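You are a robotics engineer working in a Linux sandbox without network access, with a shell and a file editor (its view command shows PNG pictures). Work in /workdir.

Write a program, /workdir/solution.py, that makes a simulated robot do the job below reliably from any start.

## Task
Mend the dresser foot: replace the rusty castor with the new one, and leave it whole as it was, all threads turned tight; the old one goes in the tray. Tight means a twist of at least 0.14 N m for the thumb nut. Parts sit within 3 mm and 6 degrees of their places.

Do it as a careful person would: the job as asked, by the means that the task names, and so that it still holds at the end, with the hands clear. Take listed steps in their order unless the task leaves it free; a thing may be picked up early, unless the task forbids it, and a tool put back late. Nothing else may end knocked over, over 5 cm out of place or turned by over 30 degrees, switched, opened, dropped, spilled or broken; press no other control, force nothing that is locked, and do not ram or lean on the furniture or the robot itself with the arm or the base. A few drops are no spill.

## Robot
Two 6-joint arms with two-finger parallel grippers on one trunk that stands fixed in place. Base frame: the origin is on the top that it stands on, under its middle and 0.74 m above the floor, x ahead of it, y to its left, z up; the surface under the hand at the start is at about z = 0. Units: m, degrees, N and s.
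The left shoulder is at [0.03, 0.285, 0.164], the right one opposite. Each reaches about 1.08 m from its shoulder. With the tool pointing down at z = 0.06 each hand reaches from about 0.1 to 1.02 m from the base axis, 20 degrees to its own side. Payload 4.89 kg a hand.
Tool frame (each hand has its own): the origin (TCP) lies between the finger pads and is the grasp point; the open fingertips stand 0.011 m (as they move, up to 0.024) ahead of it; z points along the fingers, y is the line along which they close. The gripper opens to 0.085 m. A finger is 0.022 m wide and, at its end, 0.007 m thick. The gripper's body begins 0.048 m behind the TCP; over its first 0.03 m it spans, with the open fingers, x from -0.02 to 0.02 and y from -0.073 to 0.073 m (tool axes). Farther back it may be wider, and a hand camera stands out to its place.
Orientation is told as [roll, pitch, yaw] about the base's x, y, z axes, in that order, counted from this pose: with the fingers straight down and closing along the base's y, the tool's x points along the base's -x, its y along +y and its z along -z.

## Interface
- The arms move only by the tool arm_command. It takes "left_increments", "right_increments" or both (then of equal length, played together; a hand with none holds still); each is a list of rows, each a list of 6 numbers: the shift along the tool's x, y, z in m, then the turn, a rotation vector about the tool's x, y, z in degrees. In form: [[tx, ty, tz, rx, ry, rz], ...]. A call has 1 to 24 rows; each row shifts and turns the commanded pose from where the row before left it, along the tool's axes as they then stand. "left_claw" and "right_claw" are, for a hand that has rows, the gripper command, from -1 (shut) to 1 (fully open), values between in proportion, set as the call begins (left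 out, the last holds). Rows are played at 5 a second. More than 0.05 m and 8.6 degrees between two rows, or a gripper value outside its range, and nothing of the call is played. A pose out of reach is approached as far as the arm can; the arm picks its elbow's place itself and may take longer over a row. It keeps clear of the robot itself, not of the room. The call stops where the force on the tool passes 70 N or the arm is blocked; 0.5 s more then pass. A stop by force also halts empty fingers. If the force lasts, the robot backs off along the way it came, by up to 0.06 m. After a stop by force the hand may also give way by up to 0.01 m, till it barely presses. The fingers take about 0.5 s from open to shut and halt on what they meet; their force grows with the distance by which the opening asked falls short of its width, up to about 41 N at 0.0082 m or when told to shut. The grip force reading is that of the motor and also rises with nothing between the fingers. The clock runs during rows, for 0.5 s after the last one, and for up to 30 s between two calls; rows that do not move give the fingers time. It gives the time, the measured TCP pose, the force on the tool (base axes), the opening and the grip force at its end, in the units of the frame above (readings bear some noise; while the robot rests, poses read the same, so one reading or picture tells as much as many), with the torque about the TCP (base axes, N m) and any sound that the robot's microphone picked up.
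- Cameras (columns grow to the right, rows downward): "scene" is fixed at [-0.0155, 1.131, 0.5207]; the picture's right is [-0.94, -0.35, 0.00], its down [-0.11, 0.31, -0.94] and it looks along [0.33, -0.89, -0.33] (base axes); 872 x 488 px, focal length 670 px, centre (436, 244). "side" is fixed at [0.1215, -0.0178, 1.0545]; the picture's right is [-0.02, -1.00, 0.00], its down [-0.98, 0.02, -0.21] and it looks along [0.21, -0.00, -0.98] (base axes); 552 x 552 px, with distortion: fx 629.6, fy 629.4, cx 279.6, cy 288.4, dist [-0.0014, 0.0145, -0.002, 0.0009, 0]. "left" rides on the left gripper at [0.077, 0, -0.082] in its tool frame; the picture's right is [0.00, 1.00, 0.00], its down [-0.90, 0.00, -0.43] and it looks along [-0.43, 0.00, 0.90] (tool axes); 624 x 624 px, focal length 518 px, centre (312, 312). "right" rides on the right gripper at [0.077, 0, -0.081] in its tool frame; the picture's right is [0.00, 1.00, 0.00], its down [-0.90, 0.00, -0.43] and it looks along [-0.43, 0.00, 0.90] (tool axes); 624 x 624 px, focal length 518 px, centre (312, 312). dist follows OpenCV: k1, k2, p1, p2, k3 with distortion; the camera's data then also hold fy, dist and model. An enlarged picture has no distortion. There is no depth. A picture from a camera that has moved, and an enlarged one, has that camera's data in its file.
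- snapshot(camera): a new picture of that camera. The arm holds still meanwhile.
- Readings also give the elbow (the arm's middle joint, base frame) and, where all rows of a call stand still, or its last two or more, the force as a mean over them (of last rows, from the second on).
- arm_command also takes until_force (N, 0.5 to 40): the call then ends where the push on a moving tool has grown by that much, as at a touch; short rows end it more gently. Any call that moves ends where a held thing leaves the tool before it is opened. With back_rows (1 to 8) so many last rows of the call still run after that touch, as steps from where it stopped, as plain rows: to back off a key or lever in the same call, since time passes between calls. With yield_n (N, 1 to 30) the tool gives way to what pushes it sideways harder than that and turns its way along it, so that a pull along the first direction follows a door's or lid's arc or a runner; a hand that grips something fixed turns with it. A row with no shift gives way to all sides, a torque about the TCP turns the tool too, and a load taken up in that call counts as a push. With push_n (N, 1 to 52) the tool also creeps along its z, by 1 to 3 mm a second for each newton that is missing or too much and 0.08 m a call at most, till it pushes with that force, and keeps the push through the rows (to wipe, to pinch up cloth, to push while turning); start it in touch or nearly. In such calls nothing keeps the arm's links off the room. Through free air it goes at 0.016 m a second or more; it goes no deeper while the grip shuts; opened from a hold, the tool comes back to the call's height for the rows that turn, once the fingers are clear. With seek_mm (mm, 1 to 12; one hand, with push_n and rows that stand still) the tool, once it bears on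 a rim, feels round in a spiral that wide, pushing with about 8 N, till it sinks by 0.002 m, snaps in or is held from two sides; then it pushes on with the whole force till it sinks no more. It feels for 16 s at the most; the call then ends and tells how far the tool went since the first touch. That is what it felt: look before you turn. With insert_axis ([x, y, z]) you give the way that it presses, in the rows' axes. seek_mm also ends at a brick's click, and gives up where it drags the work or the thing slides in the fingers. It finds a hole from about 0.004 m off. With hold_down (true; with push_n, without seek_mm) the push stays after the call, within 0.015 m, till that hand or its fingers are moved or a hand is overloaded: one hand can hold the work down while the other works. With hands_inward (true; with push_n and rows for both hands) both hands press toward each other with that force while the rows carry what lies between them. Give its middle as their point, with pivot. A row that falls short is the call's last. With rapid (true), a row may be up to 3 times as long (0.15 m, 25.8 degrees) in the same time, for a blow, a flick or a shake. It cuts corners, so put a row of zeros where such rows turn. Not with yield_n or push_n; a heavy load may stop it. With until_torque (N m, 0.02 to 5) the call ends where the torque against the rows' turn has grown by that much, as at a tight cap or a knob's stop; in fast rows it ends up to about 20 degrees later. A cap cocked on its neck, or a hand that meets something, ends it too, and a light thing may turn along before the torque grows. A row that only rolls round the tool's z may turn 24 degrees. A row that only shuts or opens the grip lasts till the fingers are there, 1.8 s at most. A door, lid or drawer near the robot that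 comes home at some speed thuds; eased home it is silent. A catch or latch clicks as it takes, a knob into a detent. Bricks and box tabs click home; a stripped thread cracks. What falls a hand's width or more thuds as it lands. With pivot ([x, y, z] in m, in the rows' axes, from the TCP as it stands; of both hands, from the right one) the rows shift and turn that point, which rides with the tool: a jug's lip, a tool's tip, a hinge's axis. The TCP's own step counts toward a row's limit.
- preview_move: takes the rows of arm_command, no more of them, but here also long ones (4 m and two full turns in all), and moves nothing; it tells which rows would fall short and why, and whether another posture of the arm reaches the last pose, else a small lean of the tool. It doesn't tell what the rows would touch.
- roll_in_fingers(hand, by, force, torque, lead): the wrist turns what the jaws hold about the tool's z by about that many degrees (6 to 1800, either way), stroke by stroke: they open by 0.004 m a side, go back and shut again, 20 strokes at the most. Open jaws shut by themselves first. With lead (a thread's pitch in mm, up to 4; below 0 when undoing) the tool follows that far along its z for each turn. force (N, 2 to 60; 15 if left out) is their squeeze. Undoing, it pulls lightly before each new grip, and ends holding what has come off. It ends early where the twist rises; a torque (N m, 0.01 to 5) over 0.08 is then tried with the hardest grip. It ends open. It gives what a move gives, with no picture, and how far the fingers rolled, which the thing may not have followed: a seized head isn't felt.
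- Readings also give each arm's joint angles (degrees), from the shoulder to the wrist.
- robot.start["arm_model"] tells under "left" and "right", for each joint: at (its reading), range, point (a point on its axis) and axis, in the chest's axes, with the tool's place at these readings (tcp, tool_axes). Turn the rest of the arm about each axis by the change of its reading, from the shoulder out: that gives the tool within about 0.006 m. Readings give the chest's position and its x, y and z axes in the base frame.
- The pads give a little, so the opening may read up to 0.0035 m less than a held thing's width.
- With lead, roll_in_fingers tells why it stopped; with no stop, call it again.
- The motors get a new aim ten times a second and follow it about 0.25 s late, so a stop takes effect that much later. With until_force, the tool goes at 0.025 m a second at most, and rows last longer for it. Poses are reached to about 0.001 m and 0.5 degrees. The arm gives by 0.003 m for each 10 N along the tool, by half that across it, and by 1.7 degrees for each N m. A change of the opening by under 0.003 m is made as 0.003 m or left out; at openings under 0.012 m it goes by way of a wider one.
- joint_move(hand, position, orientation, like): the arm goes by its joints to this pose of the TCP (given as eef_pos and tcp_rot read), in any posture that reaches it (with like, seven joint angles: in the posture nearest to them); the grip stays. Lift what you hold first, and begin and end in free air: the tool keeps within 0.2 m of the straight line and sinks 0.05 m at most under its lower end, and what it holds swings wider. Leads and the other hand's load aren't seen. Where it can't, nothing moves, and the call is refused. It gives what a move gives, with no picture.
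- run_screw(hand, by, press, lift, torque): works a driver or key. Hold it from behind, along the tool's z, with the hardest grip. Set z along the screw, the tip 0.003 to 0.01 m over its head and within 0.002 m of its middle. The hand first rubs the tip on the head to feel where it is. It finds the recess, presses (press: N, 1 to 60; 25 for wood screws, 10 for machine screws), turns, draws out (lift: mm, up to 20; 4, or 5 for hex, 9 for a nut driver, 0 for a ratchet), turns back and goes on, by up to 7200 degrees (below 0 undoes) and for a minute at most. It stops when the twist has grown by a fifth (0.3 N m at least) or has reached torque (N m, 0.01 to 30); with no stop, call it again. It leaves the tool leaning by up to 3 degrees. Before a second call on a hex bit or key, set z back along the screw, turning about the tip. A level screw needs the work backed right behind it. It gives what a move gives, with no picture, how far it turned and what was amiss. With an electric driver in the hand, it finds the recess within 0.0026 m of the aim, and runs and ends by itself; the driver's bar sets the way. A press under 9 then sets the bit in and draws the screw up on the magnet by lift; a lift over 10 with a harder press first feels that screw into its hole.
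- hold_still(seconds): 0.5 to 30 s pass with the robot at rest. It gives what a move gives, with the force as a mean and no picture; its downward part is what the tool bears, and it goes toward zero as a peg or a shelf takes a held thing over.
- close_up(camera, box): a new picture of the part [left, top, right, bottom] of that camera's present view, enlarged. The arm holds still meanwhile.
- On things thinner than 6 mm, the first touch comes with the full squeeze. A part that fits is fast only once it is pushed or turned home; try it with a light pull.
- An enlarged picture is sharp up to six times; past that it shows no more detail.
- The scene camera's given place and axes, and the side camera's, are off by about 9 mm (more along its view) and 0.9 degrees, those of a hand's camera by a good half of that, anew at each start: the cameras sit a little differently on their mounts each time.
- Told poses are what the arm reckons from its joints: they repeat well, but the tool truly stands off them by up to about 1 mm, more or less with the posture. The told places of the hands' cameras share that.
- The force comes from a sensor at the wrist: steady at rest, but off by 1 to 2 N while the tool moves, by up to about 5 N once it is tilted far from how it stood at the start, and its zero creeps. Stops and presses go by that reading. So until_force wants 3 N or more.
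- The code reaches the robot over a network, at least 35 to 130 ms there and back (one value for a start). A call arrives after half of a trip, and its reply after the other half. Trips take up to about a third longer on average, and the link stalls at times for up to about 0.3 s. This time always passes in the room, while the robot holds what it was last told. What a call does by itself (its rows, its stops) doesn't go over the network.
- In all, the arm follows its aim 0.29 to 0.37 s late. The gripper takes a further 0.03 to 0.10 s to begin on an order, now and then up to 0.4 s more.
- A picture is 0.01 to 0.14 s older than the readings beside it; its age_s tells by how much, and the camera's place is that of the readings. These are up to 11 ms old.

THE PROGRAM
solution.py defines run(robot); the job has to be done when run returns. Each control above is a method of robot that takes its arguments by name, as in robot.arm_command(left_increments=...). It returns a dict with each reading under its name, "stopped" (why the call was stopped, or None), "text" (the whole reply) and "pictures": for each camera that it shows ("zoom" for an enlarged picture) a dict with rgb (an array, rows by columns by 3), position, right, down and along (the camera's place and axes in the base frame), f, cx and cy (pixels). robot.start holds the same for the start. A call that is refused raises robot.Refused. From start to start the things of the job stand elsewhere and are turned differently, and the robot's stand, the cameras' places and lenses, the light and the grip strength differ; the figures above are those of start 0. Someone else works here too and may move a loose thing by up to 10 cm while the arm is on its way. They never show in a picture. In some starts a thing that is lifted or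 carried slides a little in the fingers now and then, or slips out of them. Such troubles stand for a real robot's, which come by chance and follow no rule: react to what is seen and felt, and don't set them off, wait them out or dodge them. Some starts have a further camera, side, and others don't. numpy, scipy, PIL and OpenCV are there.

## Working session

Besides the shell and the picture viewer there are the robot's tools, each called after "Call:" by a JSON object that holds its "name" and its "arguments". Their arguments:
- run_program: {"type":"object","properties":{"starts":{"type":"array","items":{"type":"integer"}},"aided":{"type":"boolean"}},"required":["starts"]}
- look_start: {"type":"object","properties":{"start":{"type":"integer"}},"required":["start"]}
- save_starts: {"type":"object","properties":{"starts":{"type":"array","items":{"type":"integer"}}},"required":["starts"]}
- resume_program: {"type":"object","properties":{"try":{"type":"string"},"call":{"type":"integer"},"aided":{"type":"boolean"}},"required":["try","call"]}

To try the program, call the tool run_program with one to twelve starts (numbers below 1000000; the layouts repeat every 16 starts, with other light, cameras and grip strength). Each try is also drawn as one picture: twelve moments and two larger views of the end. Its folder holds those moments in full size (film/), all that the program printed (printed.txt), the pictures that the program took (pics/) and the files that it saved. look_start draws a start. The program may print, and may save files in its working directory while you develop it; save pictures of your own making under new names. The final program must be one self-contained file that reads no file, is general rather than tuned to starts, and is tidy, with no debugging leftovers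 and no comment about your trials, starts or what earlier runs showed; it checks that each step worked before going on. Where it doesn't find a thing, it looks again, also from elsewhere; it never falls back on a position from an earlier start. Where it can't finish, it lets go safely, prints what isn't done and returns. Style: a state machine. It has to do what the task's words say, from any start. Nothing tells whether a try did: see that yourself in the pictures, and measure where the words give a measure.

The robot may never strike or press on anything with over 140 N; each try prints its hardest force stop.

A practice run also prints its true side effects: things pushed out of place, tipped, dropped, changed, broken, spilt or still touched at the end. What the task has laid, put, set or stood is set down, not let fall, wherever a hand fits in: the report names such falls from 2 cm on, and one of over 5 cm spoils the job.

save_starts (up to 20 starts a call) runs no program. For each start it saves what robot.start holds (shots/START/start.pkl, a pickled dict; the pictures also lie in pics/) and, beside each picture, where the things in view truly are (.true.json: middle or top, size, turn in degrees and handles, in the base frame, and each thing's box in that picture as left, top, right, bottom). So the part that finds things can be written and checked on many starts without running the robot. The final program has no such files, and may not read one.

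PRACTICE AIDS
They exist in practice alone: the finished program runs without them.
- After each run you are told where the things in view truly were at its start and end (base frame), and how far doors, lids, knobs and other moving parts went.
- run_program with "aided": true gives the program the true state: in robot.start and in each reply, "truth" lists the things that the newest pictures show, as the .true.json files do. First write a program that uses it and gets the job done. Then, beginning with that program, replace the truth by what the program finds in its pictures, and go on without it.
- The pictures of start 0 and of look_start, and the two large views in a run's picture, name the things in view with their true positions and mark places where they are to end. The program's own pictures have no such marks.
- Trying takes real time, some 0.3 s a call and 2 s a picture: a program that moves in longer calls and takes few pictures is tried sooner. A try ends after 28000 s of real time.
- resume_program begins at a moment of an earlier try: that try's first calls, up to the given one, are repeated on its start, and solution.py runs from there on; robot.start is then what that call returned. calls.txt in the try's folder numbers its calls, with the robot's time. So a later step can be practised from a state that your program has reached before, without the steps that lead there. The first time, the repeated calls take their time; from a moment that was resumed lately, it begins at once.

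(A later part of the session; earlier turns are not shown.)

```bash
cd /workdir && sed -n 340,680p src/d_job.py
```

```text
                return self.check_tray
        raise Trouble('the tray is not under the castor')

    def check_tray(self):
        if not self.lies_in_tray():
            raise Trouble('the old castor does not lie in the tray')
        return self.choose

    def take_new_castor(self):
        castor = self.new
        sides = [self.foot.centre + BESIDE * [1, side, 1] for side in (-1, 1)]
        self.locate_castor(castor, [castor.base] * (castor.base is not None) + sides + [WORK_AREA])
        turn_due = wrap(self.foot.angle - castor.angle)
        self.take_castor(castor, self.foot.centre, (turn_due, turn_due - 360 * np.sign(turn_due)))
        return self.bring_to_foot

    def bring_to_foot(self):
        """Hold the new castor over the foot, a little aside, and see the studs past it."""
        castor, foot = self.new, self.foot
        away = at_height(castor.base - foot.centre, 0.)
        if np.linalg.norm(away) > 0.22:
            self.carry(castor.base - away * (1 - 0.22 / np.linalg.norm(away)), self.end_yaw)
        self.carry(at_height(castor.base, CARRY_Z))
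        tips = {}
        for aside in (0.03, 0.05, 0.065):
            self.carry(at_height(foot.centre, CARRY_Z) + aside * heading(self.end_yaw), self.end_yaw)
            view = self.look_at_load()
            for k, due in enumerate(foot.place(STUDS + STUD_Z * UP)):
                if (tip := find_stud(view, due, 5 * MM)) is not None:
                    tips[k] = tip
            log('STUDS', {k: (tip - foot.place(STUDS[k]))[:2] * 1e3 for k, tip in tips.items()})  # dev
            if len(tips) > 1:
                break
        if not tips:
            raise Trouble('the studs are not where they were')
        centre, foot.angle = fit_corners(tips, foot.angle)
        foot.centre = at_height(centre, WOOD_Z)
        return self.seat_castor

    def seat_castor(self):
        castor, foot = self.new, self.foot
        for tolerance in (0., 0.5 * MM, 0.7 * MM, MM, 1.3 * MM):
            change = wrap(foot.angle - castor.angle, 120)
            misses = apart(corners(castor.base, foot.angle - change), foot.place(STUDS))
            log('ALIGN', misses * 1e3)  # dev
            if misses.max() < tolerance:
                self.set_down(WOOD_Z)
                castor.stage = 'mounted'
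                return self.choose
            self.carry(at_height(foot.centre, STUD_Z + 5 * MM), self.hand.yaw + change, exactly=True)
            self.look_at_load()
        raise Trouble('the holes do not come over the studs')

    def set_castor_down(self):
        castor = self.load
        self.hand.rise(CARRY_Z + AXLE_H + 7 * MM)
        self.hand.feel_along(at_height(castor.berth, self.hand.aim[2]), 4.)
        return self.let_go

    # ---- finding things

    def select(self, stage):
        self.nut = next((nut for nut in self.nuts if nut.stage == stage), None)
        return self.nut is not None

    def seek(self, name, find, places, distance):
        """Look at one place after another, from several sides, until find gives something."""
        for place in places:
            for view in self.hand.views(place, distance):
                found = find(view, place)
                if found is not None:
                    return found
        raise Trouble(f'{name} cannot be seen')

    def locate_foot(self):
        """Bring the poses of the foot and of the castor on it up to date."""
        foot = self.foot
        castor = next((castor for castor in (self.old, self.new) if castor.stage == 'mounted'), None)

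        def find(view, place):
            wood = find_wood(view, at_height(place, WOOD_Z), foot.angle)
            return wood and (view, *wood)

        for _ in range(3):
            view, centre, foot.angle = self.seek('the foot', find, [foot.centre, WORK_AREA], 0.28)
            foot.centre = centre
            if apart(view.position, centre) < 0.02:
                break
        if castor is not None:
            plate = find_plate(view, centre + PLATE_T * UP, turn(foot.angle * UP), 4 * MM, outline=PLATE[:1])
            if plate is not None:
                foot.centre, foot.angle = at_height(plate[0], WOOD_Z), bearing(plate[1][:, 0])
            castor.base, castor.axes = foot.centre, turn(foot.angle * UP)
            castor.fork = find_fork(view, castor.base, castor.axes)
        log('FOOT', foot.centre, round(foot.angle, 1))  # dev

    def locate_tray(self):
        def find(view, place):
            middle, share = find_tray(view, place)
            log('TRAY', middle, round(share, 2))  # dev
            return middle if share > 0.4 else None

        sides = [self.foot.centre + BESIDE * [1, side, 1] for side in (1, -1)]
        self.tray = self.seek('the tray', find, [self.tray] * (self.tray is not None) + sides, 0.36)

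    def locate_castor(self, castor, places):
        """Find a loose castor, first roughly and then from close by."""
        other = self.new if castor is self.old else self.old

        def roughly(view, place):
            aslant = filter(None, (self.hand.look(place, 0.34, yaw, 0.) for yaw in (-90, 90, 0)))
            return find_loose_plate([view, next(aslant, view)], place, other.base)

        def closely(view, place):
            plate = find_plate(view, place, axes, 6 * MM, (-2., 0., 2.))
            return plate and (view, *plate)

        top, axes = self.seek('a castor', roughly, places, 0.36)
        view, top, axes = self.seek('a castor', closely, [top], 0.26)
        if tilt_of(axes) < 3:
            axes = upright(axes)
        castor.base = top - PLATE_T * axes[:, 2]
        castor.fork = find_fork(view, castor.base, axes)
        thirds = round(wrap(bearing(axes.T @ castor.fork[:, 0]) + 180) / 120)
        castor.axes = axes @ turn(120 * thirds * UP)
        log('CASTOR', castor.base, round(castor.angle, 1), round(castor.trail, 1), round(tilt_of(axes), 1))  # dev

    def lies_in_tray(self):
        """Find the old castor, and note and tell whether it lies flat in the tray."""
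        castor = self.old
        castor.stage = 'loose'
        self.locate_castor(castor, [castor.base, WORK_AREA])
        tray, share = find_tray(castor.hide_in(self.hand.see()), castor.base)
        log('IN TRAY', tray - castor.base, round(share, 2))  # dev
        if share > 0.3 and apart(tray, castor.base) < 0.05 and castor.base[2] < TRAY_FLOOR_Z + 5 * MM:
            castor.stage = 'in tray'
        return castor.stage == 'in tray'

    def stray_nut(self, view, place):
        """The top of a nut in the view that is none of those whose places are known."""
        known = [view.pixels(self.foot.place(nut.spot)) for nut in self.nuts if nut.stage != 'stray']
        for z, on_foot in ((WOOD_Z + NUT_H + MM, True), (BOARD_Z + NUT_H, False)):
            for guess, _ in Plan(view, at_height(place, z), 0.16, 0.8 * MM).nuts(0.45):
                pixel = view.pixels(guess)
                if self.foot.covers(guess) != on_foot or any(np.linalg.norm(pixel - p) < 15 for p in known):
                    continue
                if apart(guess, self.foot.place(STUDS)).min() < 6 * MM:
                    guess = view.on_level(pixel, STARTED_Z)
                top = find_nut(view, guess, 3 * MM)
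                if top is not None:
                    return top
        return None

    def look_at_nut(self):
        """Hover over the nut being worked on and note where its top is."""
        nut = self.nut
        due = self.foot.place(nut.spot)
        self.hand.move(due + (NUT_HOLD + HOVER) * UP)
        top = find_nut(self.hand.see(), due, 8 * MM)
        log('NUT', None if top is None else (top - due) * 1e3)  # dev
        if top is None:
            if nut.stage == 'laid' or nut.spot[2] > STARTED_Z - 1.5 * MM:
                nut.stage = 'stray'
            raise Trouble('a nut is not where it was')
        nut.spot = self.foot.spot(top)
        return top

    def look_at_load(self):
        """Note how the castor sits in the fingers; returns the view with it left out."""
        castor, view = self.load, self.hand.see()
        view.hide(wheel_points(castor.base, castor.fork))
        plate = find_plate(view, castor.top, castor.axes, 15 * MM, np.arange(-21, 22, 1.5))
        if plate is None:
            raise Trouble('the plate of the held castor is not seen')
        castor.base, castor.axes = plate[0] - PLATE_T * plate[1][:, 2], plate[1]
        return castor.hide_in(view)

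    # ---- handling the nuts

    def obstacles(self, *ends):
        """Points of all that the fingers must miss while they bring a nut to or from the ends."""
        points = [self.foot.edges()]
        points += [wheel_points(c.base, c.fork) for c in (self.old, self.new) if c.fork is not None]
        points += [self.foot.place(nut.spot) + NUT[0][0] for nut in self.nuts if nut is not self.nut]
        points += [tip + STUD[0][0] for tip in self.foot.place(STUDS + STUD_Z * UP)
                   if apart(ends, tip).min() > 8 * MM]
        return np.vstack(points)

    def free_sector(self):
        """The yaws between which the fingers can turn the nut without meeting wheel or rim."""
        top = self.foot.place(at_height(STUDS[self.nut.stud], SEATED_Z))
        obstacles = self.obstacles(top)
        runs = [list(yaws) for free, yaws in itertools.groupby(
            YAWS, lambda yaw: room(obstacles, top + NUT_HOLD * UP, attitude(yaw), STROKE_GAP) > 1.5 * MM) if free]
        best = max(runs, key=lambda run: min(run[-1] - run[0], 90) - 0.01 * abs(np.mean(run) + 20), default=[0])
        half = min(best[-1] - best[0], 90) / 2
        log('SECTOR', best[0], best[-1])  # dev
        if half < 15:
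            raise Trouble('there is no room to turn a nut')
        return np.mean(best) - half, np.mean(best) + half

    def rest(self):
        return self.foot.place(at_height(RESTS[self.nut.stud], WOOD_Z + NUT_H))

    def room_on_way(self, goal, yaws):
        """For each yaw, the fingers' room at the ends of the nut's way and along its low part."""
        ends = np.array([self.foot.place(self.nut.spot), goal])
        low = np.linspace(*(at_height(end, NUT_CARRY_Z - 5 * MM) for end in ends), 8)
        obstacles = self.obstacles(*ends)
        return np.array([[min(room(obstacles, top + NUT_HOLD * UP, attitude(yaw), NUT_GAP) for top in tops)
                          for yaw in yaws] for tops in (ends, low)])

    def carrying_yaw(self, goal, yaws):
        at_ends, between = np.minimum(self.room_on_way(goal, yaws), 10 * MM)
        best = np.argmax(at_ends + 0.5 * np.maximum(between, 0.) - 0.005 * MM * abs(yaws - yaws.mean()))
        log('WAY', yaws[best], round(at_ends[best] * 1e3, 1), round(between[best] * 1e3, 1))  # dev
        return yaws[best]

    def reach_for_nut(self, yaw):
        """Put the open fingers round the nut being worked on."""
        hand = self.hand
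        hand.rise(TRAVEL_Z)
        hand.move(at_height(self.foot.place(self.nut.spot), TRAVEL_Z), (yaw, 0., 0.), NUT_GAP)
        top = self.look_at_nut()
        hand.settle(top + (NUT_HOLD + 13 * MM) * UP, (yaw, 0., 0.))
        hand.feel_to(top[2] + NUT_HOLD)

    def pick_up_nut(self, goal, yaws):
        self.reach_for_nut(self.carrying_yaw(goal, yaws))
        self.load = self.nut
        self.hand.grip(SHUT)

    def carry_nut(self, goal):
        """Carry the nut to above the goal, low if there is room for that."""
        hand = self.hand
        z = NUT_CARRY_Z if self.room_on_way(goal, [hand.yaw]).min() > 2 * MM else TRAVEL_Z
        for higher in (0., 0.01, 0.02):
            hand.feel_to(z + higher + NUT_HOLD)
            if hand.feel_along(at_height(goal, z + higher + NUT_HOLD), 3.):
                self.nut.spot = self.foot.spot(goal)
                return
            log('CAUGHT')  # dev
        raise Trouble('the nut catches on its way')

    def roll_nut(self, yaw):
        """Turn the hand to this yaw with the nut held clear above its stud."""
        self.hand.feel_to(NUT_CARRY_Z + NUT_HOLD)
        self.hand.play(self.hand.roll_rows(yaw - self.hand.yaw))

    def stroke(self, yaw, most=23.9, **options):
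        """Grip the nut and turn it along its thread until the hand has this yaw."""
        hand, start = self.hand, self.hand.yaw
        ended = hand.play([STILL] + hand.roll_rows(yaw - start, PITCH, most), SHUT, **options)
        self.nut.spot[2] += PITCH * (hand.yaw - start) / 360
        return ended

    def swing_back(self, yaw):
        self.hand.play([STILL] + self.hand.roll_rows(yaw - self.hand.yaw), STROKE_GAP, 0.2)

    def comes_away(self):
        """Pull lightly at the held nut: either it rises, or the pull grows and is eased again."""
        hand = self.hand
        z, aim_z, idle = hand.place[2], hand.aim[2], min(hand.upthrust, 0.)
        for _ in range(9):
            hand.play(hand.shift_rows(1.2 * MM, 2 * MM) + [STILL] * 2)
            if hand.upthrust < max(idle - 3., -5.):
                break
            if hand.place[2] > z + 2.5 * MM:
                log('PULL free', hand.upthrust, idle)  # dev
                return True
        log('PULL held', hand.upthrust, idle, round((hand.place[2] - z) * 1e3, 1))  # dev
        hand.play(hand.shift_rows(aim_z - hand.aim[2], 3 * MM))
        return False

    # ---- handling the castors

    def plan_grasp(self, castor, goal, turns):
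        """The tool's place and angles for taking a castor, and which turn to give it on its way."""
        yaws = sorted(castor.trail + np.arange(-360., 361., 180.), key=lambda yaw: abs(yaw + 30))
        for lean, yaw, turn_due in itertools.product((0., 15., 25., 35., -15.), yaws, turns):
            here, axes = castor.grasp(yaw, lean)
            angles, end_angles = angles_of(axes, yaw), (yaw + turn_due, lean, 0.)
            there = goal + attitude(*end_angles) @ axes.T @ (here - castor.base)
            if angles[1] < -25 or min(yaw, yaw + turn_due) < -250 or max(yaw, yaw + turn_due) > 115:
                continue
            if self.hand.reaches([(here + 0.08 * UP, angles), (here - 5 * MM * UP, angles),
                                  (there + 0.07 * UP, end_angles), (there - 15 * MM * UP, end_angles)]):
                log('GRASP', angles, lean, turn_due)  # dev
                return here, angles, turn_due
        raise Trouble('a castor is out of reach')

    def take_castor(self, castor, goal, turns):
        hand = self.hand
        place, angles, turn_due = self.plan_grasp(castor, goal, turns)
        over = place + 0.055 * castor.axes[:, 2]
        hand.rise(TRAVEL_Z)
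        hand.move(at_height(over, max(TRAVEL_Z, over[2] + 5 * MM)), angles, CASTOR_GAP)
        hand.move(over, angles)
        castor.stage = 'loose'
        if find_plate(hand.see(), castor.top, castor.axes, 4 * MM) is None:
            raise Trouble('a castor is not where it was')
        if not hand.feel_along(place, 5.):
            raise Trouble('something is in the way')
        hand.grip(SHUT)
        self.load, self.end_yaw = castor, hand.yaw + turn_due
        on_board = castor.base[2] < BOARD_Z + 3 * MM
        if on_board or castor.berth is None:
            castor.berth = castor.base
        lift = 8 * MM if on_board else max(CARRY_Z - castor.base[2], 18 * MM)
        hand.feel_to(place[2] + lift, 10.)
        castor.base = castor.base + lift * UP

    def carry(self, base, yaw=None, exactly=False):
        """Bring the held castor's base to this place, holding it level."""
        hand, castor = self.hand, self.load
        yaw = hand.yaw if yaw is None else yaw
        change = turn((yaw - hand.yaw) * UP) @ upright(castor.axes) @ castor.axes.T
        place, angles = base + change @ (hand.place - castor.base), angles_of(change @ hand.axes, yaw)
        if exactly:
            hand.settle(place, angles)
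        else:
            hand.move(place, angles, step=0.03)
        castor.base = base + hand.place - place
        castor.axes, castor.fork = change @ castor.axes, change @ castor.fork

    def set_down(self, z):
        hand, castor = self.hand, self.load
        hand.touch_down(hand.place[2] + z - castor.base[2], 8 * MM, 4 * MM)
        hand.grip(CASTOR_GAP)
        self.load, castor.base = None, at_height(castor.base, z)


def run(robot):
    Job(robot).run()
```

```bash
cd /workdir && cat dev/dg.py; grep -n "TROUBLE\|INJECT" runs/016_start14/log.txt | head -40; echo; grep -n "TROUBLE\|INJECT" runs/016_start11/log.txt | head -40; echo; grep -n "TROUBLE\|INJECT" runs/016_start3/log.txt | head -10
```

```text
# digest: dg.py log [from#] [to#] [-c calls] [-t truth]
import sys,re,ast
a=[x for x in sys.argv[1:] if not x.startswith('-')]; fl=[x for x in sys.argv[1:] if x.startswith('-')]
lo=int(a[1]) if len(a)>1 else 0; hi=int(a[2]) if len(a)>2 else 10**9
n=0; last={}; out=[]
for l in open(a[0]):
    l=l.rstrip('\n')
    if l.startswith('#'):
        n=int(l[1:].split()[0])
        if '-c' in fl and lo<=n<=hi and 'snapshot' not in l and 'preview' not in l:
            l=re.sub(r"\(left hand\)|left_|; the commanded.*|stopped in |[\[\]{}',]","",l); out.append(l[:170])
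        continue
    if 'TRUTH' in l:
        t=ast.literal_eval(l.split('TRUTH')[1].strip()); ch=[]
        for e in t:
            if 'fork' in e[0]: key=e[0]; v=(round(e[2]/4),)
            else: key=e[0]; v=tuple(round(x/0.004) for x in e[1])+(round((e[2] or 0)/4) if e[0]!='nut' else 0,round((e[3] or 0)/3))
            if v not in last.setdefault(key,[]): ch.append(f"{e[0]} {e[1] if 'fork' not in e[0] else ''} {e[2]}"+(f" tilt{e[3]}" if e[3] else ''))
        last={k:[] for k in last if k in [e[0] for e in t]}|{k:v for k,v in last.items() if k not in [e[0] for e in t]}
        for e in t:
            last.setdefault(e[0],[]).append((round(e[2]/4),) if 'fork' in e[0] else tuple(round(x/0.004) for x in e[1])+(round((e[2] or 0)/4) if e[0]!='nut' else 0,round((e[3] or 0)/3)))
        if ch and '-t' in fl and lo<=n<=hi: out.append(f'   T#{n} '+'; '.join(ch))
        continue
    if lo<=n<=hi:
        if '-s' in fl and not l.startswith(('TROUBLE',)): continue
        l=re.sub(r'(\d\.\d{4})\d+',r'\1',l); l=re.sub(r' +',' ',l).replace('[ ','[').replace('array','')
        out.append((f'@{n} ' if l.startswith(('STATE','TROUBLE')) else '  ')+l[:170])
print('\n'.join(out))
333:INJECT [ 0.3135 -0.003   0.1323]
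337:TROUBLE put_in_tray there is nothing between the fingers
402:INJECT [0.293  0.3173 0.1317]
409:TROUBLE put_in_tray the plate of the held castor is not seen
415:TROUBLE let_go there is nothing between the fingers
485:INJECT [0.2896 0.0667 0.1315]
488:TROUBLE bring_to_foot there is nothing between the fingers
530:INJECT [0.2977 0.0968 0.1317]
533:TROUBLE bring_to_foot there is nothing between the fingers

347:INJECT [0.2739 0.1449 0.1306]
350:TROUBLE put_in_tray there is nothing between the fingers
410:INJECT [0.2318 0.2882 0.1325]
413:TROUBLE put_in_tray there is nothing between the fingers
540:INJECT [0.2493 0.05   0.1316]
547:TROUBLE bring_to_foot the plate of the held castor is not seen
551:TROUBLE set_castor_down there is nothing between the fingers
593:INJECT [0.2788 0.0509 0.1315]
600:TROUBLE bring_to_foot the plate of the held castor is not seen
791:TROUBLE take_nut a nut is not where it was
962:TROUBLE take_nut a nut is not where it was
1001:TROUBLE lay_nut a nut is not where it was
1066:TROUBLE take_nut the nut has slid in the fingers
1098:TROUBLE take_nut a nut is not where it was
1167:TROUBLE take_nut there is nothing underneath
1214:TROUBLE take_nut there is nothing underneath
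1256:TROUBLE take_nut the nut has slid in the fingers
1303:TROUBLE take_nut there is nothing underneath
1347:TROUBLE take_nut the nut has slid in the fingers
1392:TROUBLE take_nut there is nothing underneath
1434:TROUBLE take_nut the nut has slid in the fingers
1479:TROUBLE take_nut there is nothing underneath
1523:TROUBLE take_nut the nut has slid in the fingers
1576:TROUBLE start_nut the thread does not take the nut
1618:TROUBLE take_nut the nut has slid in the fingers
1659:TROUBLE take_nut the nut has slid in the fingers
1706:TROUBLE take_nut there is nothing underneath
1752:TROUBLE take_nut there is nothing underneath
1794:TROUBLE take_nut the nut has slid in the fingers
1837:TROUBLE take_nut there is nothing underneath
1879:TROUBLE take_nut the nut has slid in the fingers
1931:TROUBLE start_nut the thread does not take the nut
1946:TROUBLE lay_nut a nut is not where it was
2011:TROUBLE take_nut there is nothing underneath
2055:TROUBLE take_nut the nut has slid in the fingers
2101:TROUBLE take_nut there is nothing underneath
2146:TROUBLE take_nut there is nothing underneath
2190:TROUBLE take_nut the nut has slid in the fingers
2244:TROUBLE start_nut the thread does not take the nut
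2288:TROUBLE take_nut the nut has slid in the fingers

304:TROUBLE lay_nut there is nothing between the fingers
358:TROUBLE fetch_stray_nut a nut cannot be seen
411:TROUBLE fetch_stray_nut a nut cannot be seen
464:TROUBLE fetch_stray_nut a nut cannot be seen
517:TROUBLE fetch_stray_nut a nut cannot be seen
570:TROUBLE fetch_stray_nut a nut cannot be seen
623:TROUBLE fetch_stray_nut a nut cannot be seen
676:TROUBLE fetch_stray_nut a nut cannot be seen
729:TROUBLE fetch_stray_nut a nut cannot be seen
782:TROUBLE fetch_stray_nut a nut cannot be seen
```

```bash
cd /workdir && cat dev/off.py dev/pm.py dev/mm.py dev/ed.py; nproc; free -g | head -2; df -h /workdir | tail -1
```

```text
# offline helpers: exec sources, views with finger masks from the log
import sys,os,re,glob,ast,numpy as np
sys.path.insert(0,'/workdir/dev'); from io_ import *
os.chdir('/tmp'); src=''.join(open(f).read() for f in sorted(glob.glob('/workdir/src/*.py')))
QUIET=[False]
def log(*a):
    if QUIET[0]: return
    with np.printoptions(precision=4,suppress=True,linewidth=250): print('   ',*a)
exec(src)
class Run:
    def __init__(s,name):
        s.dir='/workdir/runs/'+name; s.pics=picmap(s.dir); s.state={}; s.truth={}; s.mount=np.zeros(6); s.after={}; s.st={}
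        cur=None; st=None; n=0
        for l in open(s.dir+'/log.txt'):
            m=re.match(r'#(\d+) t\S+ L\d+r .*?(\[[^\]]*\]) (\[[^\]]*\]) F .* g (\S+)',l)
            if m: cur=(np.array(ast.literal_eval(m[2])),ast.literal_eval(m[3]),float(m[4]))
            if l.startswith('#'): n=int(l[1:].split()[0]); s.state[n]=cur; s.after[n]=[]; s.st[n]=st
            elif 'TRUTH' in l: s.truth[n]=ast.literal_eval(l.split('TRUTH')[1].strip())
            else:
                if l.startswith('STATE'): st=l.split()[1]
                if n: s.after[n].append(l.strip())
            if l.startswith('SURVEY'): s.mount=np.array(l.split('[')[1].split(']')[0].split(),float)
    def hand(s,n):
        p,r,g=s.state[n]
        class R:
            def snapshot(_,camera): return {'pictures':{'left':load(s.pics[n])}}
        h=Hand(R(),'left',{'left_eef_pos':p,'left_tcp_rot':r,'left_finger_gap':g}); h.mount=s.mount; return h
    def view(s,n): return s.hand(n).see()
    def with_(s,key): return [n for n in s.pics if any(l.startswith(key) for l in s.after.get(n,[]))]
import sys; sys.path.insert(0,'/workdir/dev')
from io_ import *
m=picmap(sys.argv[1]); print(' '.join(m[int(n)] for n in sys.argv[2:]))
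import sys,cv2,numpy as np
out=sys.argv[1]; cols=int(sys.argv[2]); sz=int(sys.argv[3]); fs=sys.argv[4:]
ims=[]
for f in fs:
    im=cv2.imread(f); h,w=im.shape[:2]; k=sz/max(h,w)
    im=cv2.resize(im,None,fx=k,fy=k,interpolation=cv2.INTER_AREA if k<1 else cv2.INTER_CUBIC)
    g=min(3,225/np.percentile(im,99.5)); im=np.clip(im*g,0,255).astype(np.uint8)
    c=np.zeros((sz,sz,3),np.uint8); c[:im.shape[0],:im.shape[1]]=im[:sz,:sz]
    cv2.putText(c,f.split('/')[-1][:-4],(4,16),0,0.5,(0,255,255),1); ims.append(c)
while len(ims)%cols: ims.append(ims[0]*0)
cv2.imwrite(out,np.vstack([np.hstack(ims[i:i+cols]) for i in range(0,len(ims),cols)]))
def sub(f,a,b):
    s=open(f).read(); assert s.count(a)==1,(f,a,s.count(a)); open(f,'w').write(s.replace(a,b))
def between(f,a,b,new):
    s=open(f).read(); assert s.count(a)==1,(f,a,s.count(a)); i=s.index(a); j=s.index(b,i+1) if b else len(s); open(f,'w').write(s[:i]+new+s[j:])
A='/workdir/src/a_shapes.py'; J='/workdir/src/d_job.py'; H='/workdir/src/c_hand.py'; V='/workdir/src/b_vision.py'
2
               total        used        free      shared  buff/cache   available
Mem:               3           0           3           0           0           3
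/dev/vda        252G  6.2G   76G   8% /
```

```bash
cd /workdir && python3 dev/dg.py runs/016_start14/log.txt 215 420 -c -t | cut -c1-175 | sed -n '1,400p' | awk 'NR>0' | grep -v "^  WAY\|^  SECTOR" | sed -n '1,175p'
```

```text
#215 t365.5 L5r claw: -0.718 0.298 -0.0824 0.0884 0.1 0.0 -56.8 F 0.2 -0.1 -0.5 T 0.02 0.03 -0.05 g 0.0231 41.6 
#216 t367.5 L5r claw: -0.247 0.2981 -0.0823 0.0887 -0.2 -0.1 -146.9 F -0.3 0.2 -0.8 T -0.03 -0.06 0.0 g 0.032 0.0 
#217 t369.3 L5r claw: -0.718 0.2981 -0.0825 0.0897 0.1 -0.1 -57.0 F 0.6 0.5 0.1 T -0.02 0.05 -0.03 g 0.0231 41.9 
#218 t371.2 L5r claw: -0.247 0.2981 -0.0826 0.0894 -0.2 -0.2 -147.1 F 0.1 -0.2 -0.5 T 0.03 0.0 0.01 g 0.032 0.1 
#219 t373.0 L5r claw: -0.718 0.298 -0.0824 0.0898 -0.1 -0.1 -56.9 F 0.5 0.2 -0.7 T -0.03 0.04 -0.03 g 0.0231 41.9 
#220 t374.9 L5r claw: -0.247 0.2987 -0.0819 0.0894 -0.1 0.0 -147.3 F -0.1 -0.1 -0.8 T 0.0 -0.04 -0.01 g 0.032 0.0 
#221 t377.5 L9r claw: -0.718 until_torque: 0.15 0.2976 -0.0818 0.0897 0.1 0.2 -56.8 F -3.6 2.2 0.3 T -0.05 -0.03 -0.05 g 0.0231 41.8 
#222 t379.8 L5r claw: -0.247 0.2982 -0.0816 0.0895 -0.2 0.0 -147.0 F 0.2 0.5 -0.2 T -0.09 0.02 -0.01 g 0.032 0.0 
#223 t382.4 L9r claw: -0.718 until_torque: 0.15 0.2976 -0.0817 0.0898 0.1 0.1 -56.5 F -0.7 0.9 2.1 T -0.04 0.03 -0.04 g 0.0231 41.9 
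#224 t383.6 L3r  0.2976 -0.0817 0.0898 0.0 0.1 -56.5 F -2.99 -1.01 -0.2 T -0.04 0.03 0.0 g 0.0231 41.4 
#225 t384.9 L3r  0.2976 -0.0817 0.0898 0.1 0.1 -56.6 F 0.31 -0.69 -5.96 T -0.02 0.05 0.02 g 0.0231 41.4 
  PULL held -5.96 0.0 0.0
#226 t385.7 L1r  0.2977 -0.0817 0.0898 0.0 0.1 -56.7 F -3.3 -0.1 -0.8 T -0.02 0.04 0.02 g 0.0231 41.4 
#227 t387.6 L5r claw: -0.247 0.298 -0.0821 0.0892 -0.2 0.0 -147.2 F 0.2 0.6 -0.3 T -0.08 0.02 0.0 g 0.032 0.1 
#228 t390.2 L9r claw: -0.718 until_torque: 0.15 0.2977 -0.082 0.0896 0.0 0.0 -56.9 F 0.2 0.4 -0.7 T -0.05 0.02 -0.01 g 0.0231 41.6 
#229 t391.5 L3r  0.2978 -0.0821 0.0904 0.0 0.0 -57.0 F 0.07 0.4 -0.81 T -0.07 -0.02 0.0 g 0.0231 41.8 
#230 t392.7 L3r  0.2977 -0.0821 0.0912 0.0 0.0 -57.0 F -0.03 0.42 -0.91 T -0.11 0.0 0.0 g 0.0231 41.5 
#231 t394.0 L3r  0.2978 -0.0821 0.093 0.0 0.0 -57.0 F -0.04 0.44 -1.0 T -0.07 -0.03 -0.01 g 0.0231 41.7 
  PULL free -1.0 -0.7
@231 STATE lay_nut
#232 t395.0 L2r until_force: 5.0 0.2979 -0.0818 0.0994 0.0 0.0 -57.0 F 0.2 0.5 -1.0 T -0.08 0.03 -0.02 g 0.0231 41.7 
#233 t396.3 L3r  0.2979 -0.082 0.099 -0.2 0.0 -114.6 F -0.3 0.7 -1.3 T -0.1 -0.04 -0.04 g 0.0231 42.1 
#234 t398.9 L10r until_force: 3.0 0.3457 -0.0931 0.1 0.1 -0.4 -115.0 F -0.4 0.3 -1.3 T -0.04 -0.06 -0.02 g 0.0231 41.8 
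#235 t401.3 L16r until_force: 4.0 0.3459 -0.0933 0.079 0.2 -0.4 -115.0 F 0.1 0.0 -0.1 T -0.01 0.01 0.01 g 0.0231 41.4 row 9 : FORCE
  TOUCH 1.0
#236 t402.8 L3r claw: -0.153 0.3459 -0.0933 0.079 0.2 -0.4 -115.0 F -0.06 0.45 -0.47 T -0.06 0.06 0.01 g 0.036 0.1 
#237 t403.6 L1r  0.3459 -0.0934 0.1039 0.2 0.3 -115.0 F -0.2 0.4 -0.5 T -0.05 -0.04 -0.01 g 0.036 0.0 
   T#238 nut [0.352, 0.026, 0.057] -52.0; nut [0.346, -0.094, 0.057] -137.0
  NUT [0.1004 0.0803 0. ]
@238 STATE choose
#239 t404.8 L2r  0.346 -0.093 0.1552 0.2 0.3 -115.0 F 0.2 0.1 -0.8 T -0.03 0.03 -0.02 g 0.036 0.0 
#241 t409.2 L19r claw: 1.0 0.3574 -0.0316 0.2216 0.1 25.8 0.1 F -0.6 -0.5 -1.6 T -0.02 0.01 -0.06 g 0.0848 0.1 
  WOOD 0.88 [0.0001 -0.0002 0. ] 2.9
  PLATE 0.92 0.93 [0.0001 -0.0002 -0.0015] [0.6564 -0.1186 -0.0248]
  FORK 0.0 0.73
  FOOT [0.3233 -0.0317 0.049 ] 2.9
@242 STATE take_old_castor
#244 t411.5 L6r claw: 1.0 0.2968 0.208 0.3026 -0.1 25.8 0.2 F -0.6 -0.5 -2.2 T 0.02 0.06 -0.03 g 0.0848 0.1 
  TRAY [0.2948 0.2323 0.013 ] 0.96
  GRASP [2.8681 0. 0. ] 0.0 0.0
#247 t413.9 L7r claw: 0.176 0.3162 -0.0321 0.1572 0.2 0.0 2.7 F -0.4 0.8 -0.1 T -0.13 -0.06 0.02 g 0.05 0.1 
#248 t414.8 L1r  0.3174 -0.0316 0.1519 0.2 -0.1 2.7 F -0.2 0.3 -0.3 T -0.05 -0.04 0.0 g 0.05 0.1 
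  PLATE 0.76 0.77 [-0.0001 -0.0001 -0.0003] [0.4798 0.2335 0.077 ]
#250 t417.7 L11r until_force: 5.0 0.3173 -0.0318 0.0967 0.2 -0.1 2.7 F 0.3 0.6 -0.4 T -0.08 0.05 0.01 g 0.05 0.0 
#251 t419.3 L3r claw: -0.718 0.3173 -0.0318 0.0969 0.1 -0.1 2.7 F -0.01 0.62 0.44 T -0.1 -0.08 0.0 g 0.0248 41.5 
#252 t421.6 L8r until_force: 10.0 0.3171 -0.0317 0.1325 0.2 -0.1 2.7 F 0.0 0.9 -3.3 T -0.15 -0.01 -0.01 g 0.0248 41.9 
@252 STATE put_in_tray
#253 t422.5 L1r  0.3171 -0.0316 0.1325 0.2 -0.1 2.7 F 0.4 0.3 -3.6 T -0.06 0.04 -0.01 g 0.0248 42.1 
#254 t423.3 L1r  0.3135 -0.003 0.1323 0.2 -0.1 2.7 F -0.5 0.3 -3.1 T -0.05 -0.07 -0.01 g 0.0248 41.4 
  INJECT [0.3135 -0.003 0.1323]
#255 t424.6 L2r claw: -0.275 0.3135 -0.0034 0.1325 0.2 -0.1 2.7 F -0.02 -0.55 -0.61 T -0.02 -0.05 -0.02 g 0.0316 0.6 
#256 t426.0 L3r claw: -0.718 0.3143 -0.0032 0.1329 0.2 0.0 2.7 F -0.23 -0.61 0.64 T 0.0 0.05 0.01 g 0.0184 25.0 
#257 t428.2 L8r  0.288 0.2315 0.1333 -0.4 0.2 2.7 F 0.3 -5.5 1.0 T -0.35 -0.03 -0.04 g 0.018 24.7 
@257 TROUBLE put_in_tray there is nothing between the fingers
@257 STATE recover
@257 STATE let_go
#258 t430.5 L3r claw: np.float64(-0.153) 0.2872 0.2326 0.1333 -0.9 0.3 2.6 F 0.16 -0.31 -0.21 T -0.08 -0.03 -0.02 g 0.0364 0.0 
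#259 t431.4 L1r  0.2888 0.2316 0.1551 0.2 0.0 3.1 F -0.5 0.2 -0.8 T -0.04 -0.07 -0.01 g 0.0364 0.1 
@259 STATE choose
#261 t433.4 L7r claw: 1.0 0.3572 -0.0323 0.2205 0.2 25.6 0.0 F -0.4 -0.6 -1.3 T 0.04 0.05 -0.03 g 0.0852 0.0 
   T#262 dresser foot [0.314, 0.186, 0.04] -100.0; nut [0.347, 0.12, 0.057] -137.0; nut [0.33, 0.233, 0.057] -65.0 tilt7; nut [0.298, 0.115, 0.057] -149.0; rusty castor [0.307
  WOOD 0.33 [-0.0345 0.2144 0. ] -9.4
#264 t435.8 L7r claw: 1.0 0.3475 -0.0072 0.2213 0.3 25.8 45.5 F -0.4 0.1 -0.9 T -0.04 -0.01 0.03 g 0.0852 0.0 
   T#265 tray [0.302, 0.385, 0.023] -100.0
  WOOD 0.28 [-0.0211 0.1716 0. ] -12.4
#267 t438.1 L7r claw: 1.0 0.3573 -0.0319 0.3418 0.0 25.5 0.0 F -1.1 -0.2 -1.3 T -0.03 -0.04 -0.04 g 0.0852 0.0 
  WOOD 0.51 [-0.0334 0.2142 0. ] -10.5
#270 t440.2 L6r claw: 1.0 0.3237 0.1825 0.2217 -0.4 25.8 -0.1 F -0.8 -0.1 -0.8 T -0.02 -0.04 0.0 g 0.0852 0.0 
  WOOD 0.66 [-0.0012 0. 0. ] -9.9
  FOOT [0.2887 0.1825 0.049 ] -9.9
@271 STATE take_old_castor
#273 t441.6 L2r claw: 1.0 0.323 0.231 0.2627 0.2 25.2 0.3 F -0.5 -0.8 -1.0 T 0.07 0.02 -0.05 g 0.0852 0.1 
#276 t445.6 L16r claw: 1.0 0.2883 0.3015 0.2341 -0.1 0.1 -90.1 F 0.1 0.4 -0.3 T -0.05 0.0 0.02 g 0.0852 0.0 
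  LOOSE 0.7 [0.2931 0.2301 0.0644] [5.9399 -4.6002 18.2268] 7.5
#279 t456.5 L16r claw: 1.0 0.3274 0.2303 0.2177 0.2 25.5 0.1 F -0.9 0.2 -1.0 T -0.06 -0.04 0.0 g 0.0852 0.1 
  PLATE 0.85 0.93 [0.0003 -0.0002 0.0005] [-0.5667 -1.2141 -0.0723]
  FORK -18.0 0.62
  CASTOR [0.2937 0.2302 0.062 ] 18.3 -179.7 7.7
  IN TRAY [0.0081 0.1614 -0.049 ] 0.48
#283 t457.9 L2r claw: 1.0 0.3288 0.2322 0.266 0.1 25.4 -0.1 F -0.6 -0.6 -0.9 T 0.04 -0.01 -0.05 g 0.0852 0.0 
  TRAY [0.3041 0.3909 0.013 ] 0.61
  GRASP [0.0157 -4.8195 5.9905] 0.0 0.0
#286 t459.7 L5r claw: 0.176 0.2789 0.2197 0.1688 5.7 -4.7 0.1 F 0.0 0.1 0.1 T -0.01 0.0 0.01 g 0.0503 0.0 
#287 t460.6 L1r  0.2788 0.2198 0.1637 5.7 -4.7 0.1 F 0.0 0.4 0.0 T -0.05 0.0 0.01 g 0.0503 0.1 
  PLATE 0.8 0.9 [-0.0006 -0.0003 0.0001] [0.0977 0.7614 0.2381]
#289 t463.7 L12r until_force: 5.0 0.2832 0.2254 0.1087 6.3 -5.0 0.0 F -0.7 0.4 0.2 T -0.04 -0.09 0.0 g 0.0503 0.0 
#290 t465.1 L3r claw: -0.718 0.2832 0.2252 0.1089 6.2 -5.0 0.0 F -0.45 -0.25 0.22 T -0.11 -0.07 -0.01 g 0.0248 41.8 
#291 t466.8 L5r until_force: 10.0 0.2835 0.2257 0.1307 6.3 -4.9 0.0 F -0.3 0.3 -3.6 T -0.04 -0.05 -0.05 g 0.0248 42.5 
@291 STATE put_in_tray
#292 t467.9 L2r  0.2872 0.2307 0.1315 0.5 -0.1 0.3 F -0.6 -0.2 -3.2 T 0.04 -0.07 0.0 g 0.0248 41.8 
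#293 t469.1 L3r  0.293 0.3173 0.1317 0.3 0.0 0.2 F 0.1 0.0 -2.4 T 0.02 0.02 0.01 g 0.0248 42.1 
  INJECT [0.293 0.3173 0.1317]
#294 t470.3 L2r claw: -0.275 0.293 0.3173 0.1315 0.3 0.0 0.2 F -0.17 0.71 -1.07 T 0.06 0.0 0.0 g 0.0304 0.9 
#295 t471.8 L3r claw: -0.718 0.2926 0.317 0.1326 0.0 0.1 0.1 F -1.98 0.43 2.44 T -0.21 0.1 -0.05 g 0.0228 39.0 
#296 t473.9 L3r  0.2984 0.3914 0.1321 -0.1 0.1 0.1 F -0.3 0.2 -0.7 T -0.03 -0.04 0.01 g 0.0224 37.3 
   T#297 nut [0.331, 0.234, 0.057] -66.0; rusty castor [0.316, 0.394, 0.073] -70.0 tilt18; rusty fork  -19.2
  PLATE 0.39 0.45 [-0.0092 0.004 -0.0017] [-3.0758 -2.2389 2.0685]
@297 TROUBLE put_in_tray the plate of the held castor is not seen
@297 STATE recover
@297 STATE set_castor_down
#298 t475.0 L2r until_force: 4.0 0.305 0.3914 0.1324 -0.1 0.2 0.1 F -0.9 0.4 -0.8 T -0.06 -0.11 -0.01 g 0.0224 37.3 
@298 STATE let_go
#299 t479.4 L24r until_force: 4.0 0.3048 0.3907 0.0839 0.0 0.3 -0.4 F -0.1 -0.6 1.3 T -0.05 -0.04 0.0 g 0.018 29.0 row 19 : FORCE
@299 TROUBLE let_go there is nothing between the fingers
@299 STATE recover
@299 STATE let_go
#300 t481.9 L3r claw: np.float64(-0.153) 0.3049 0.3907 0.0831 0.2 -0.2 -0.4 F -0.16 0.47 -0.27 T -0.07 -0.1 0.0 g 0.0364 0.0 
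#301 t482.9 L2r  0.3044 0.3906 0.1537 0.3 -0.3 -0.4 F -0.1 0.3 -0.6 T -0.05 -0.02 -0.01 g 0.0364 0.1 
@301 STATE choose
#303 t484.8 L5r claw: 1.0 0.3222 0.1828 0.221 0.3 25.3 0.3 F -1.1 -0.3 -0.8 T 0.0 -0.03 -0.04 g 0.0852 0.1 
   T#304 rusty castor [0.311, 0.395, 0.018] -73.0
  WOOD 0.85 [-0.0002 -0.0003 0. ] -9.9
  FOOT [0.2885 0.1822 0.049 ] -9.9
@304 STATE take_old_castor
#306 t486.9 L5r claw: 1.0 0.3381 0.3915 0.2613 -0.3 25.5 0.2 F -0.9 -0.5 -0.5 T 0.02 -0.06 -0.05 g 0.0852 0.0 
#309 t490.9 L16r claw: 1.0 0.3052 0.4617 0.2339 0.0 -0.2 -90.1 F -0.2 0.2 -0.1 T -0.03 -0.02 -0.02 g 0.0852 0.0 
  LOOSE 0.76 [0.2971 0.3918 0.0158] [0.3597 0.5605 16.724 ] 0.7
#312 t507.3 L16r claw: 1.0 0.3314 0.3918 0.168 0.2 25.8 0.3 F -1.3 -0.2 -0.4 T -0.03 -0.13 -0.03 g 0.0852 0.1 
  PLATE 0.75 0.7 [0.0009 -0.0004 0.0004] [-0.1597 -0.0523 0.0667]
  FORK -19.5 0.67
  CASTOR [0.2979 0.3914 0.0132] 16.8 177.3 0.0
  IN TRAY [0.0045 -0.006 -0.0002] 0.68
@314 STATE choose
#316 t509.3 L5r claw: 1.0 0.3216 0.1825 0.2216 0.6 25.7 0.2 F -1.1 0.3 -0.8 T -0.08 -0.07 0.0 g 0.0852 0.0 
  WOOD 0.83 [0.0001 -0.0001 0. ] -9.9
  FOOT [0.2886 0.1822 0.049 ] -9.9
@317 STATE take_new_castor
#319 t511.5 L6r claw: 1.0 0.2618 -0.0571 0.3018 0.1 25.4 -0.2 F -0.6 -0.1 -1.1 T -0.02 0.02 -0.03 g 0.0852 0.2 
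#322 t515.4 L16r claw: 1.0 0.2284 0.0113 0.274 0.2 -0.1 -89.9 F -0.1 -0.2 0.3 T 0.04 -0.01 -0.02 g 0.0852 0.1 
  LOOSE 0.73 [0.2686 -0.2075 0.0082] [-0.3606 0.5971 117.4874] 0.6
#325 t527.6 L16r claw: 1.0 0.3029 -0.2076 0.1619 0.0 25.5 0.1 F -1.0 -0.2 -0.5 T -0.01 -0.07 -0.01 g 0.0852 0.0 
  PLATE 0.88 1.0 [0.0008 0.0014 0.0033] [0.7368 0.3074 -0.0689]
  FORK -120.0 0.81
  CASTOR [0.2694 -0.2061 0.0086] -2.6 177.4 0.0
  GRASP [-2.5788 0. 0. ] 0.0 -7.3412
#328 t529.4 L4r claw: 0.176 0.2634 -0.2057 0.1553 -0.3 0.1 -2.6 F 0.3 0.7 0.0 T -0.11 0.03 -0.01 g 0.0503 0.1 
#329 t530.3 L1r  0.2633 -0.2054 0.1116 -0.2 0.1 -2.6 F -0.4 0.4 -0.1 T -0.05 -0.05 0.02 g 0.0503 0.0 
  PLATE 0.91 0.95 [-0.0002 -0.0003 0.0003] [0.529 0.173 0.0605]
#331 t533.4 L12r until_force: 5.0 0.2633 -0.2057 0.0558 0.2 0.3 -2.6 F -0.2 0.7 0.3 T -0.12 -0.04 0.01 g 0.0503 0.1 
#332 t534.9 L3r claw: -0.718 0.2633 -0.2055 0.0567 0.1 0.2 -2.6 F -0.12 0.59 0.3 T -0.27 0.28 -0.02 g 0.0248 42.0 
#333 t535.9 L2r until_force: 10.0 0.2629 -0.2053 0.0641 0.2 0.3 -2.6 F -0.3 0.6 -3.2 T -0.1 -0.04 0.0 g 0.0248 42.2 
@333 STATE bring_to_foot
#334 t537.8 L6r  0.2709 -0.0359 0.0646 0.3 0.5 -9.7 F 0.1 -0.1 -2.7 T 0.0 0.03 0.0 g 0.0248 41.8 
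#335 t539.0 L3r  0.2701 -0.0352 0.1319 0.3 0.5 -9.7 F 0.0 0.5 -3.1 T -0.07 0.01 -0.01 g 0.0248 41.6 
#336 t540.5 L4r  0.2896 0.0667 0.1315 0.3 0.5 -9.7 F 0.0 0.0 -3.1 T 0.01 0.01 0.0 g 0.0248 42.1 
  INJECT [0.2896 0.0667 0.1315]
#337 t541.5 L2r claw: -0.275 0.2895 0.0667 0.1313 0.3 0.5 -9.7 F -0.07 0.15 -0.51 T -0.05 -0.02 -0.01 g 0.0313 0.2 
#338 t542.9 L3r claw: -0.718 0.2895 0.0667 0.1313 0.3 0.5 -9.7 F -0.01 0.33 -0.14 T -0.03 -0.04 -0.01 g 0.0124 0.2 
@338 TROUBLE bring_to_foot there is nothing between the fingers
@338 STATE recover
@338 STATE let_go
#339 t544.4 L3r claw: np.float64(-0.153) 0.2895 0.0667 0.1313 0.3 0.5 -9.7 F -0.06 0.39 -0.1 T -0.08 0.0 -0.01 g 0.0364 0.0 
#340 t545.2 L1r  0.2894 0.0667 0.1555 0.1 1.0 -9.7 F -0.4 0.4 -0.2 T -0.08 -0.08 0.0 g 0.0364 0.1 
@340 STATE choose
#342 t546.9 L5r claw: 1.0 0.3225 0.1822 0.2214 -0.2 25.2 -0.2 F -1.2 -0.5 -1.2 T 0.01 -0.09 -0.06 g 0.0852 0.1 
   T#343 new castor [0.308, 0.04, 0.029] -128.0 tilt28; nut [0.3, 0.124, 0.057] -135.0; new fork  -5.5
  WOOD 0.77 [0.0001 0.0004 0. ] -10.0
  FOOT [0.2886 0.1826 0.049 ] -10.0
@343 STATE take_new_castor
#345 t548.5 L3r claw: 1.0 0.3235 0.0665 0.2617 0.4 25.5 -0.2 F -0.6 -0.3 -0.6 T -0.03 0.0 0.01 g 0.0852 0.0 
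#348 t552.4 L16r claw: 1.0 0.2898 0.1365 0.2337 -0.4 0.0 -89.8 F 0.4 0.0 0.1 T -0.03 0.03 0.02 g 0.0852 0.1 
  LOOSE 0.73 [0.2962 0.0489 0.0307] [21.3591 -23.3188 83.2724] 28.8
#351 t565.2 L16r claw: 1.0 0.3302 0.049 0.1838 0.1 25.4 -0.1 F -0.9 0.0 -0.5 T -0.05 -0.05 -0.02 g 0.0852 0.0 
  PLATE 0.87 0.87 [0.0006 -0.0003 0.0021] [-0.114 0.1095 -0.0171]
  FORK -129.0 0.61
  CASTOR [0.2969 0.05 0.0301] -34.8 136.2 28.7
  GRASP [-40.2016 17.6316 23.0352] 0.0 24.8593
#354 t568.0 L10r claw: 0.176 0.288 0.0043 0.1556 23.0 17.6 -39.9 F -0.4 0.1 -0.5 T 0.01 -0.07 -0.02 g 0.0503 0.0 
#355 t568.9 L1r  0.288 0.0045 0.1217 23.0 17.7 -40.4 F -0.7 -0.8 0.0 T 0.08 -0.11 -0.04 g 0.0503 0.0 
  PLATE 0.91 0.97 [-0.0002 -0.0009 -0.0008] [0.3377 0.0742 0.183 ]
#357 t571.9 L11r until_force: 5.0 0.29 0.0308 0.0742 23.0 17.6 -40.4 F -0.9 0.0 0.0 T -0.02 -0.12 -0.05 g 0.0503 0.1 
#358 t573.5 L3r claw: -0.718 0.29 0.0306 0.0742 23.0 17.9 -40.4 F -1.0 -0.69 -0.23 T 0.12 -0.14 -0.07 g 0.0252 41.5 
#359 t576.4 L11r until_force: 10.0 0.2902 0.0306 0.1275 23.0 18.0 -40.4 F -0.7 -0.5 -3.5 T 0.06 -0.11 -0.06 g 0.0252 41.8 
@359 STATE bring_to_foot
#360 t578.2 L6r  0.292 0.0534 0.1314 -0.1 0.4 -44.1 F -0.1 0.0 -2.7 T 0.01 0.0 -0.01 g 0.0248 41.1 
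```

```bash
cd /workdir && python3 dev/dg.py runs/016_start11/log.txt 395 800 -t | cut -c1-250 | grep -v "^  WAY\|^  SECTOR\|WOOD\|FORK\|STATE choose\|FOOT\|PULL\|PLATE" | sed -n '1,130p'
```

```text
  LOOSE 0.84 [0.2408 0.0316 0.0594] [-19.2137 -8.6559 110.0443] 17.9
  CASTOR [0.2418 0.0313 0.0583] -8.9 166.6 18.9
  GRASP [-13.5518 -18.914 1.0689] 0.0 -1.3060
@409 STATE bring_to_foot
  INJECT [0.2788 0.0509 0.1315]
   T#415 dresser foot [0.32, 0.076, 0.04] -101.0; new castor [0.315, 0.05, 0.061] -128.0 tilt12; nut [0.352, -0.002, 0.057] -66.0; nut [0.334, 0.122, 0.057] -64.0; nut [0.301, -0.002, 0.057] -131.0; new fork  24.0
@415 TROUBLE bring_to_foot the plate of the held castor is not seen
@415 STATE recover
@415 STATE set_castor_down
@416 STATE let_go
   T#422 new castor [0.294, -0.006, 0.058] -125.0 tilt16; nut [0.357, -0.026, 0.057] -40.0; nut [0.288, -0.054, 0.017] 154.0 tilt180; new fork  20.8
@422 STATE take_new_castor
  LOOSE 0.87 [0.2821 0.0017 0.0564] [10.6975 -14.0095 85.087 ] 16.0
  CASTOR [0.2821 0.0024 0.055 ] -34.3 165.2 16.2
  GRASP [-14.6512 1.2379 16.178 ] 0.0 23.9699
@438 STATE bring_to_foot
   T#441 new castor [0.338, 0.074, 0.088] -100.0
  STUDS {1: ([0.0792, -1.2324]), 2: ([0.4286, -0.1672])}
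@441 STATE seat_castor
  ALIGN [30.7977 30.122 30.9337]
   T#445 new castor [0.308, 0.068, 0.071] -101.0
  ALIGN [0.0873 0.2996 0.3681]
  TOUCH 0.0
   T#451 new castor [0.308, 0.068, 0.054] -101.0
@451 STATE take_nut
  NUT [-0.1609 -0.0433 0. ]
   T#461 nut [0.276, 0.123, 0.079] -14.0 tilt1
  NUT HELD [-0.0581 -0.1786 0. ]
  TOUCH -0.3
@465 STATE start_nut
@472 STATE do_up_nut
   T#476 nut [0.274, 0.123, 0.067] -104.0; nut [0.288, -0.053, 0.017] 154.0 tilt180
  NUT [-1.2404 0.6048 0. ]
@523 STATE tighten_nut
  TWIST 0.37
   T#533 nut [0.274, 0.124, 0.06] -14.0
  HOME 0.0 0.72 0.6
@537 STATE take_nut
  NUT None
@540 TROUBLE take_nut a nut is not where it was
@540 STATE recover
@540 STATE let_go
@544 STATE fetch_stray_nut
  NUT [-0.2286 0.1411 0. ]
@555 STATE lay_nut
  TOUCH 1.4
   T#561 nut [0.352, 0.01, 0.057] -29.0
  NUT [0.9131 -0.5293 0. ]
@565 STATE take_nut
  NUT [-0.5739 -0.1071 0. ]
   T#577 nut [0.347, 0.061, 0.078] 17.0 tilt1
  NUT HELD [-0.0669 0.0484 0. ]
  TOUCH -0.9
@580 STATE start_nut
@587 STATE do_up_nut
   T#591 new castor [0.306, 0.068, 0.054] -100.0; nut [0.348, 0.061, 0.067] -72.0
  NUT [-0.1194 -0.1403 0. ]
@638 STATE tighten_nut
  TWIST 0.32
   T#649 dresser foot [0.317, 0.076, 0.04] -100.0; nut [0.347, 0.062, 0.06] 17.0
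  HOME 0.1 0.9 0.6
@653 STATE take_nut
  NUT None
@656 TROUBLE take_nut a nut is not where it was
@656 STATE recover
@656 STATE let_go
@660 STATE fetch_stray_nut
  NUT [-1.022 -2.7516 0. ]
@671 STATE lay_nut
  TOUCH 0.5
   T#677 nut [0.301, 0.008, 0.057] 154.0 tilt180
  NUT None
@677 TROUBLE lay_nut a nut is not where it was
@677 STATE let_go
@681 STATE fetch_stray_nut
  NUT [0.0241 0.9697 0. ]
@692 STATE lay_nut
  TOUCH 0.7
   T#698 nut [0.301, 0.005, 0.057] 155.0 tilt180
  NUT [-0.1784 -0.0912 0. ]
@702 STATE take_nut
  NUT [0.3461 0.1513 0. ]
   T#712 nut [0.256, 0.027, 0.079] -164.0 tilt179
  NUT HELD None
@712 TROUBLE take_nut the nut has slid in the fingers
@712 STATE recover
@712 STATE lay_nut
  TOUCH -0.0
   T#718 nut [0.301, 0.006, 0.057] 154.0 tilt180
  NUT [-0.2185 0.4929 0. ]
@722 STATE take_nut
  NUT None
@725 TROUBLE take_nut a nut is not where it was
@725 STATE recover
@725 STATE let_go
@729 STATE fetch_stray_nut
  NUT [0.1599 0.4775 0. ]
@738 STATE lay_nut
  TOUCH 1.1
   T#744 nut [0.301, 0.005, 0.057] 154.0 tilt180
  NUT [0.1942 -0.1624 0. ]
@748 STATE take_nut
  NUT [0.191 -0.5925 0. ]
   T#760 nut [0.255, 0.028, 0.078] -164.0 tilt180
  NUT HELD [-0.111 -0.2038 0. ]
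@763 TROUBLE take_nut there is nothing underneath
@763 STATE recover
@763 STATE lay_nut
  TOUCH 0.2
   T#770 nut [0.301, 0.006, 0.057] 154.0 tilt180
  NUT [0.207 0.2534 0. ]
@774 STATE take_nut
  NUT [0.1232 0.0555 0. ]
   T#785 nut [0.255, 0.028, 0.079] -164.0 tilt180
  NUT HELD [-0.0881 0.4603 0. ]
@789 TROUBLE take_nut there is nothing underneath
@789 STATE recover
@789 STATE lay_nut
  TOUCH 0.6
   T#796 nut [0.3, 0.005, 0.057] 156.0 tilt180
  NUT [-0.7839 -0.0446 0. ]
@800 STATE take_nut
```

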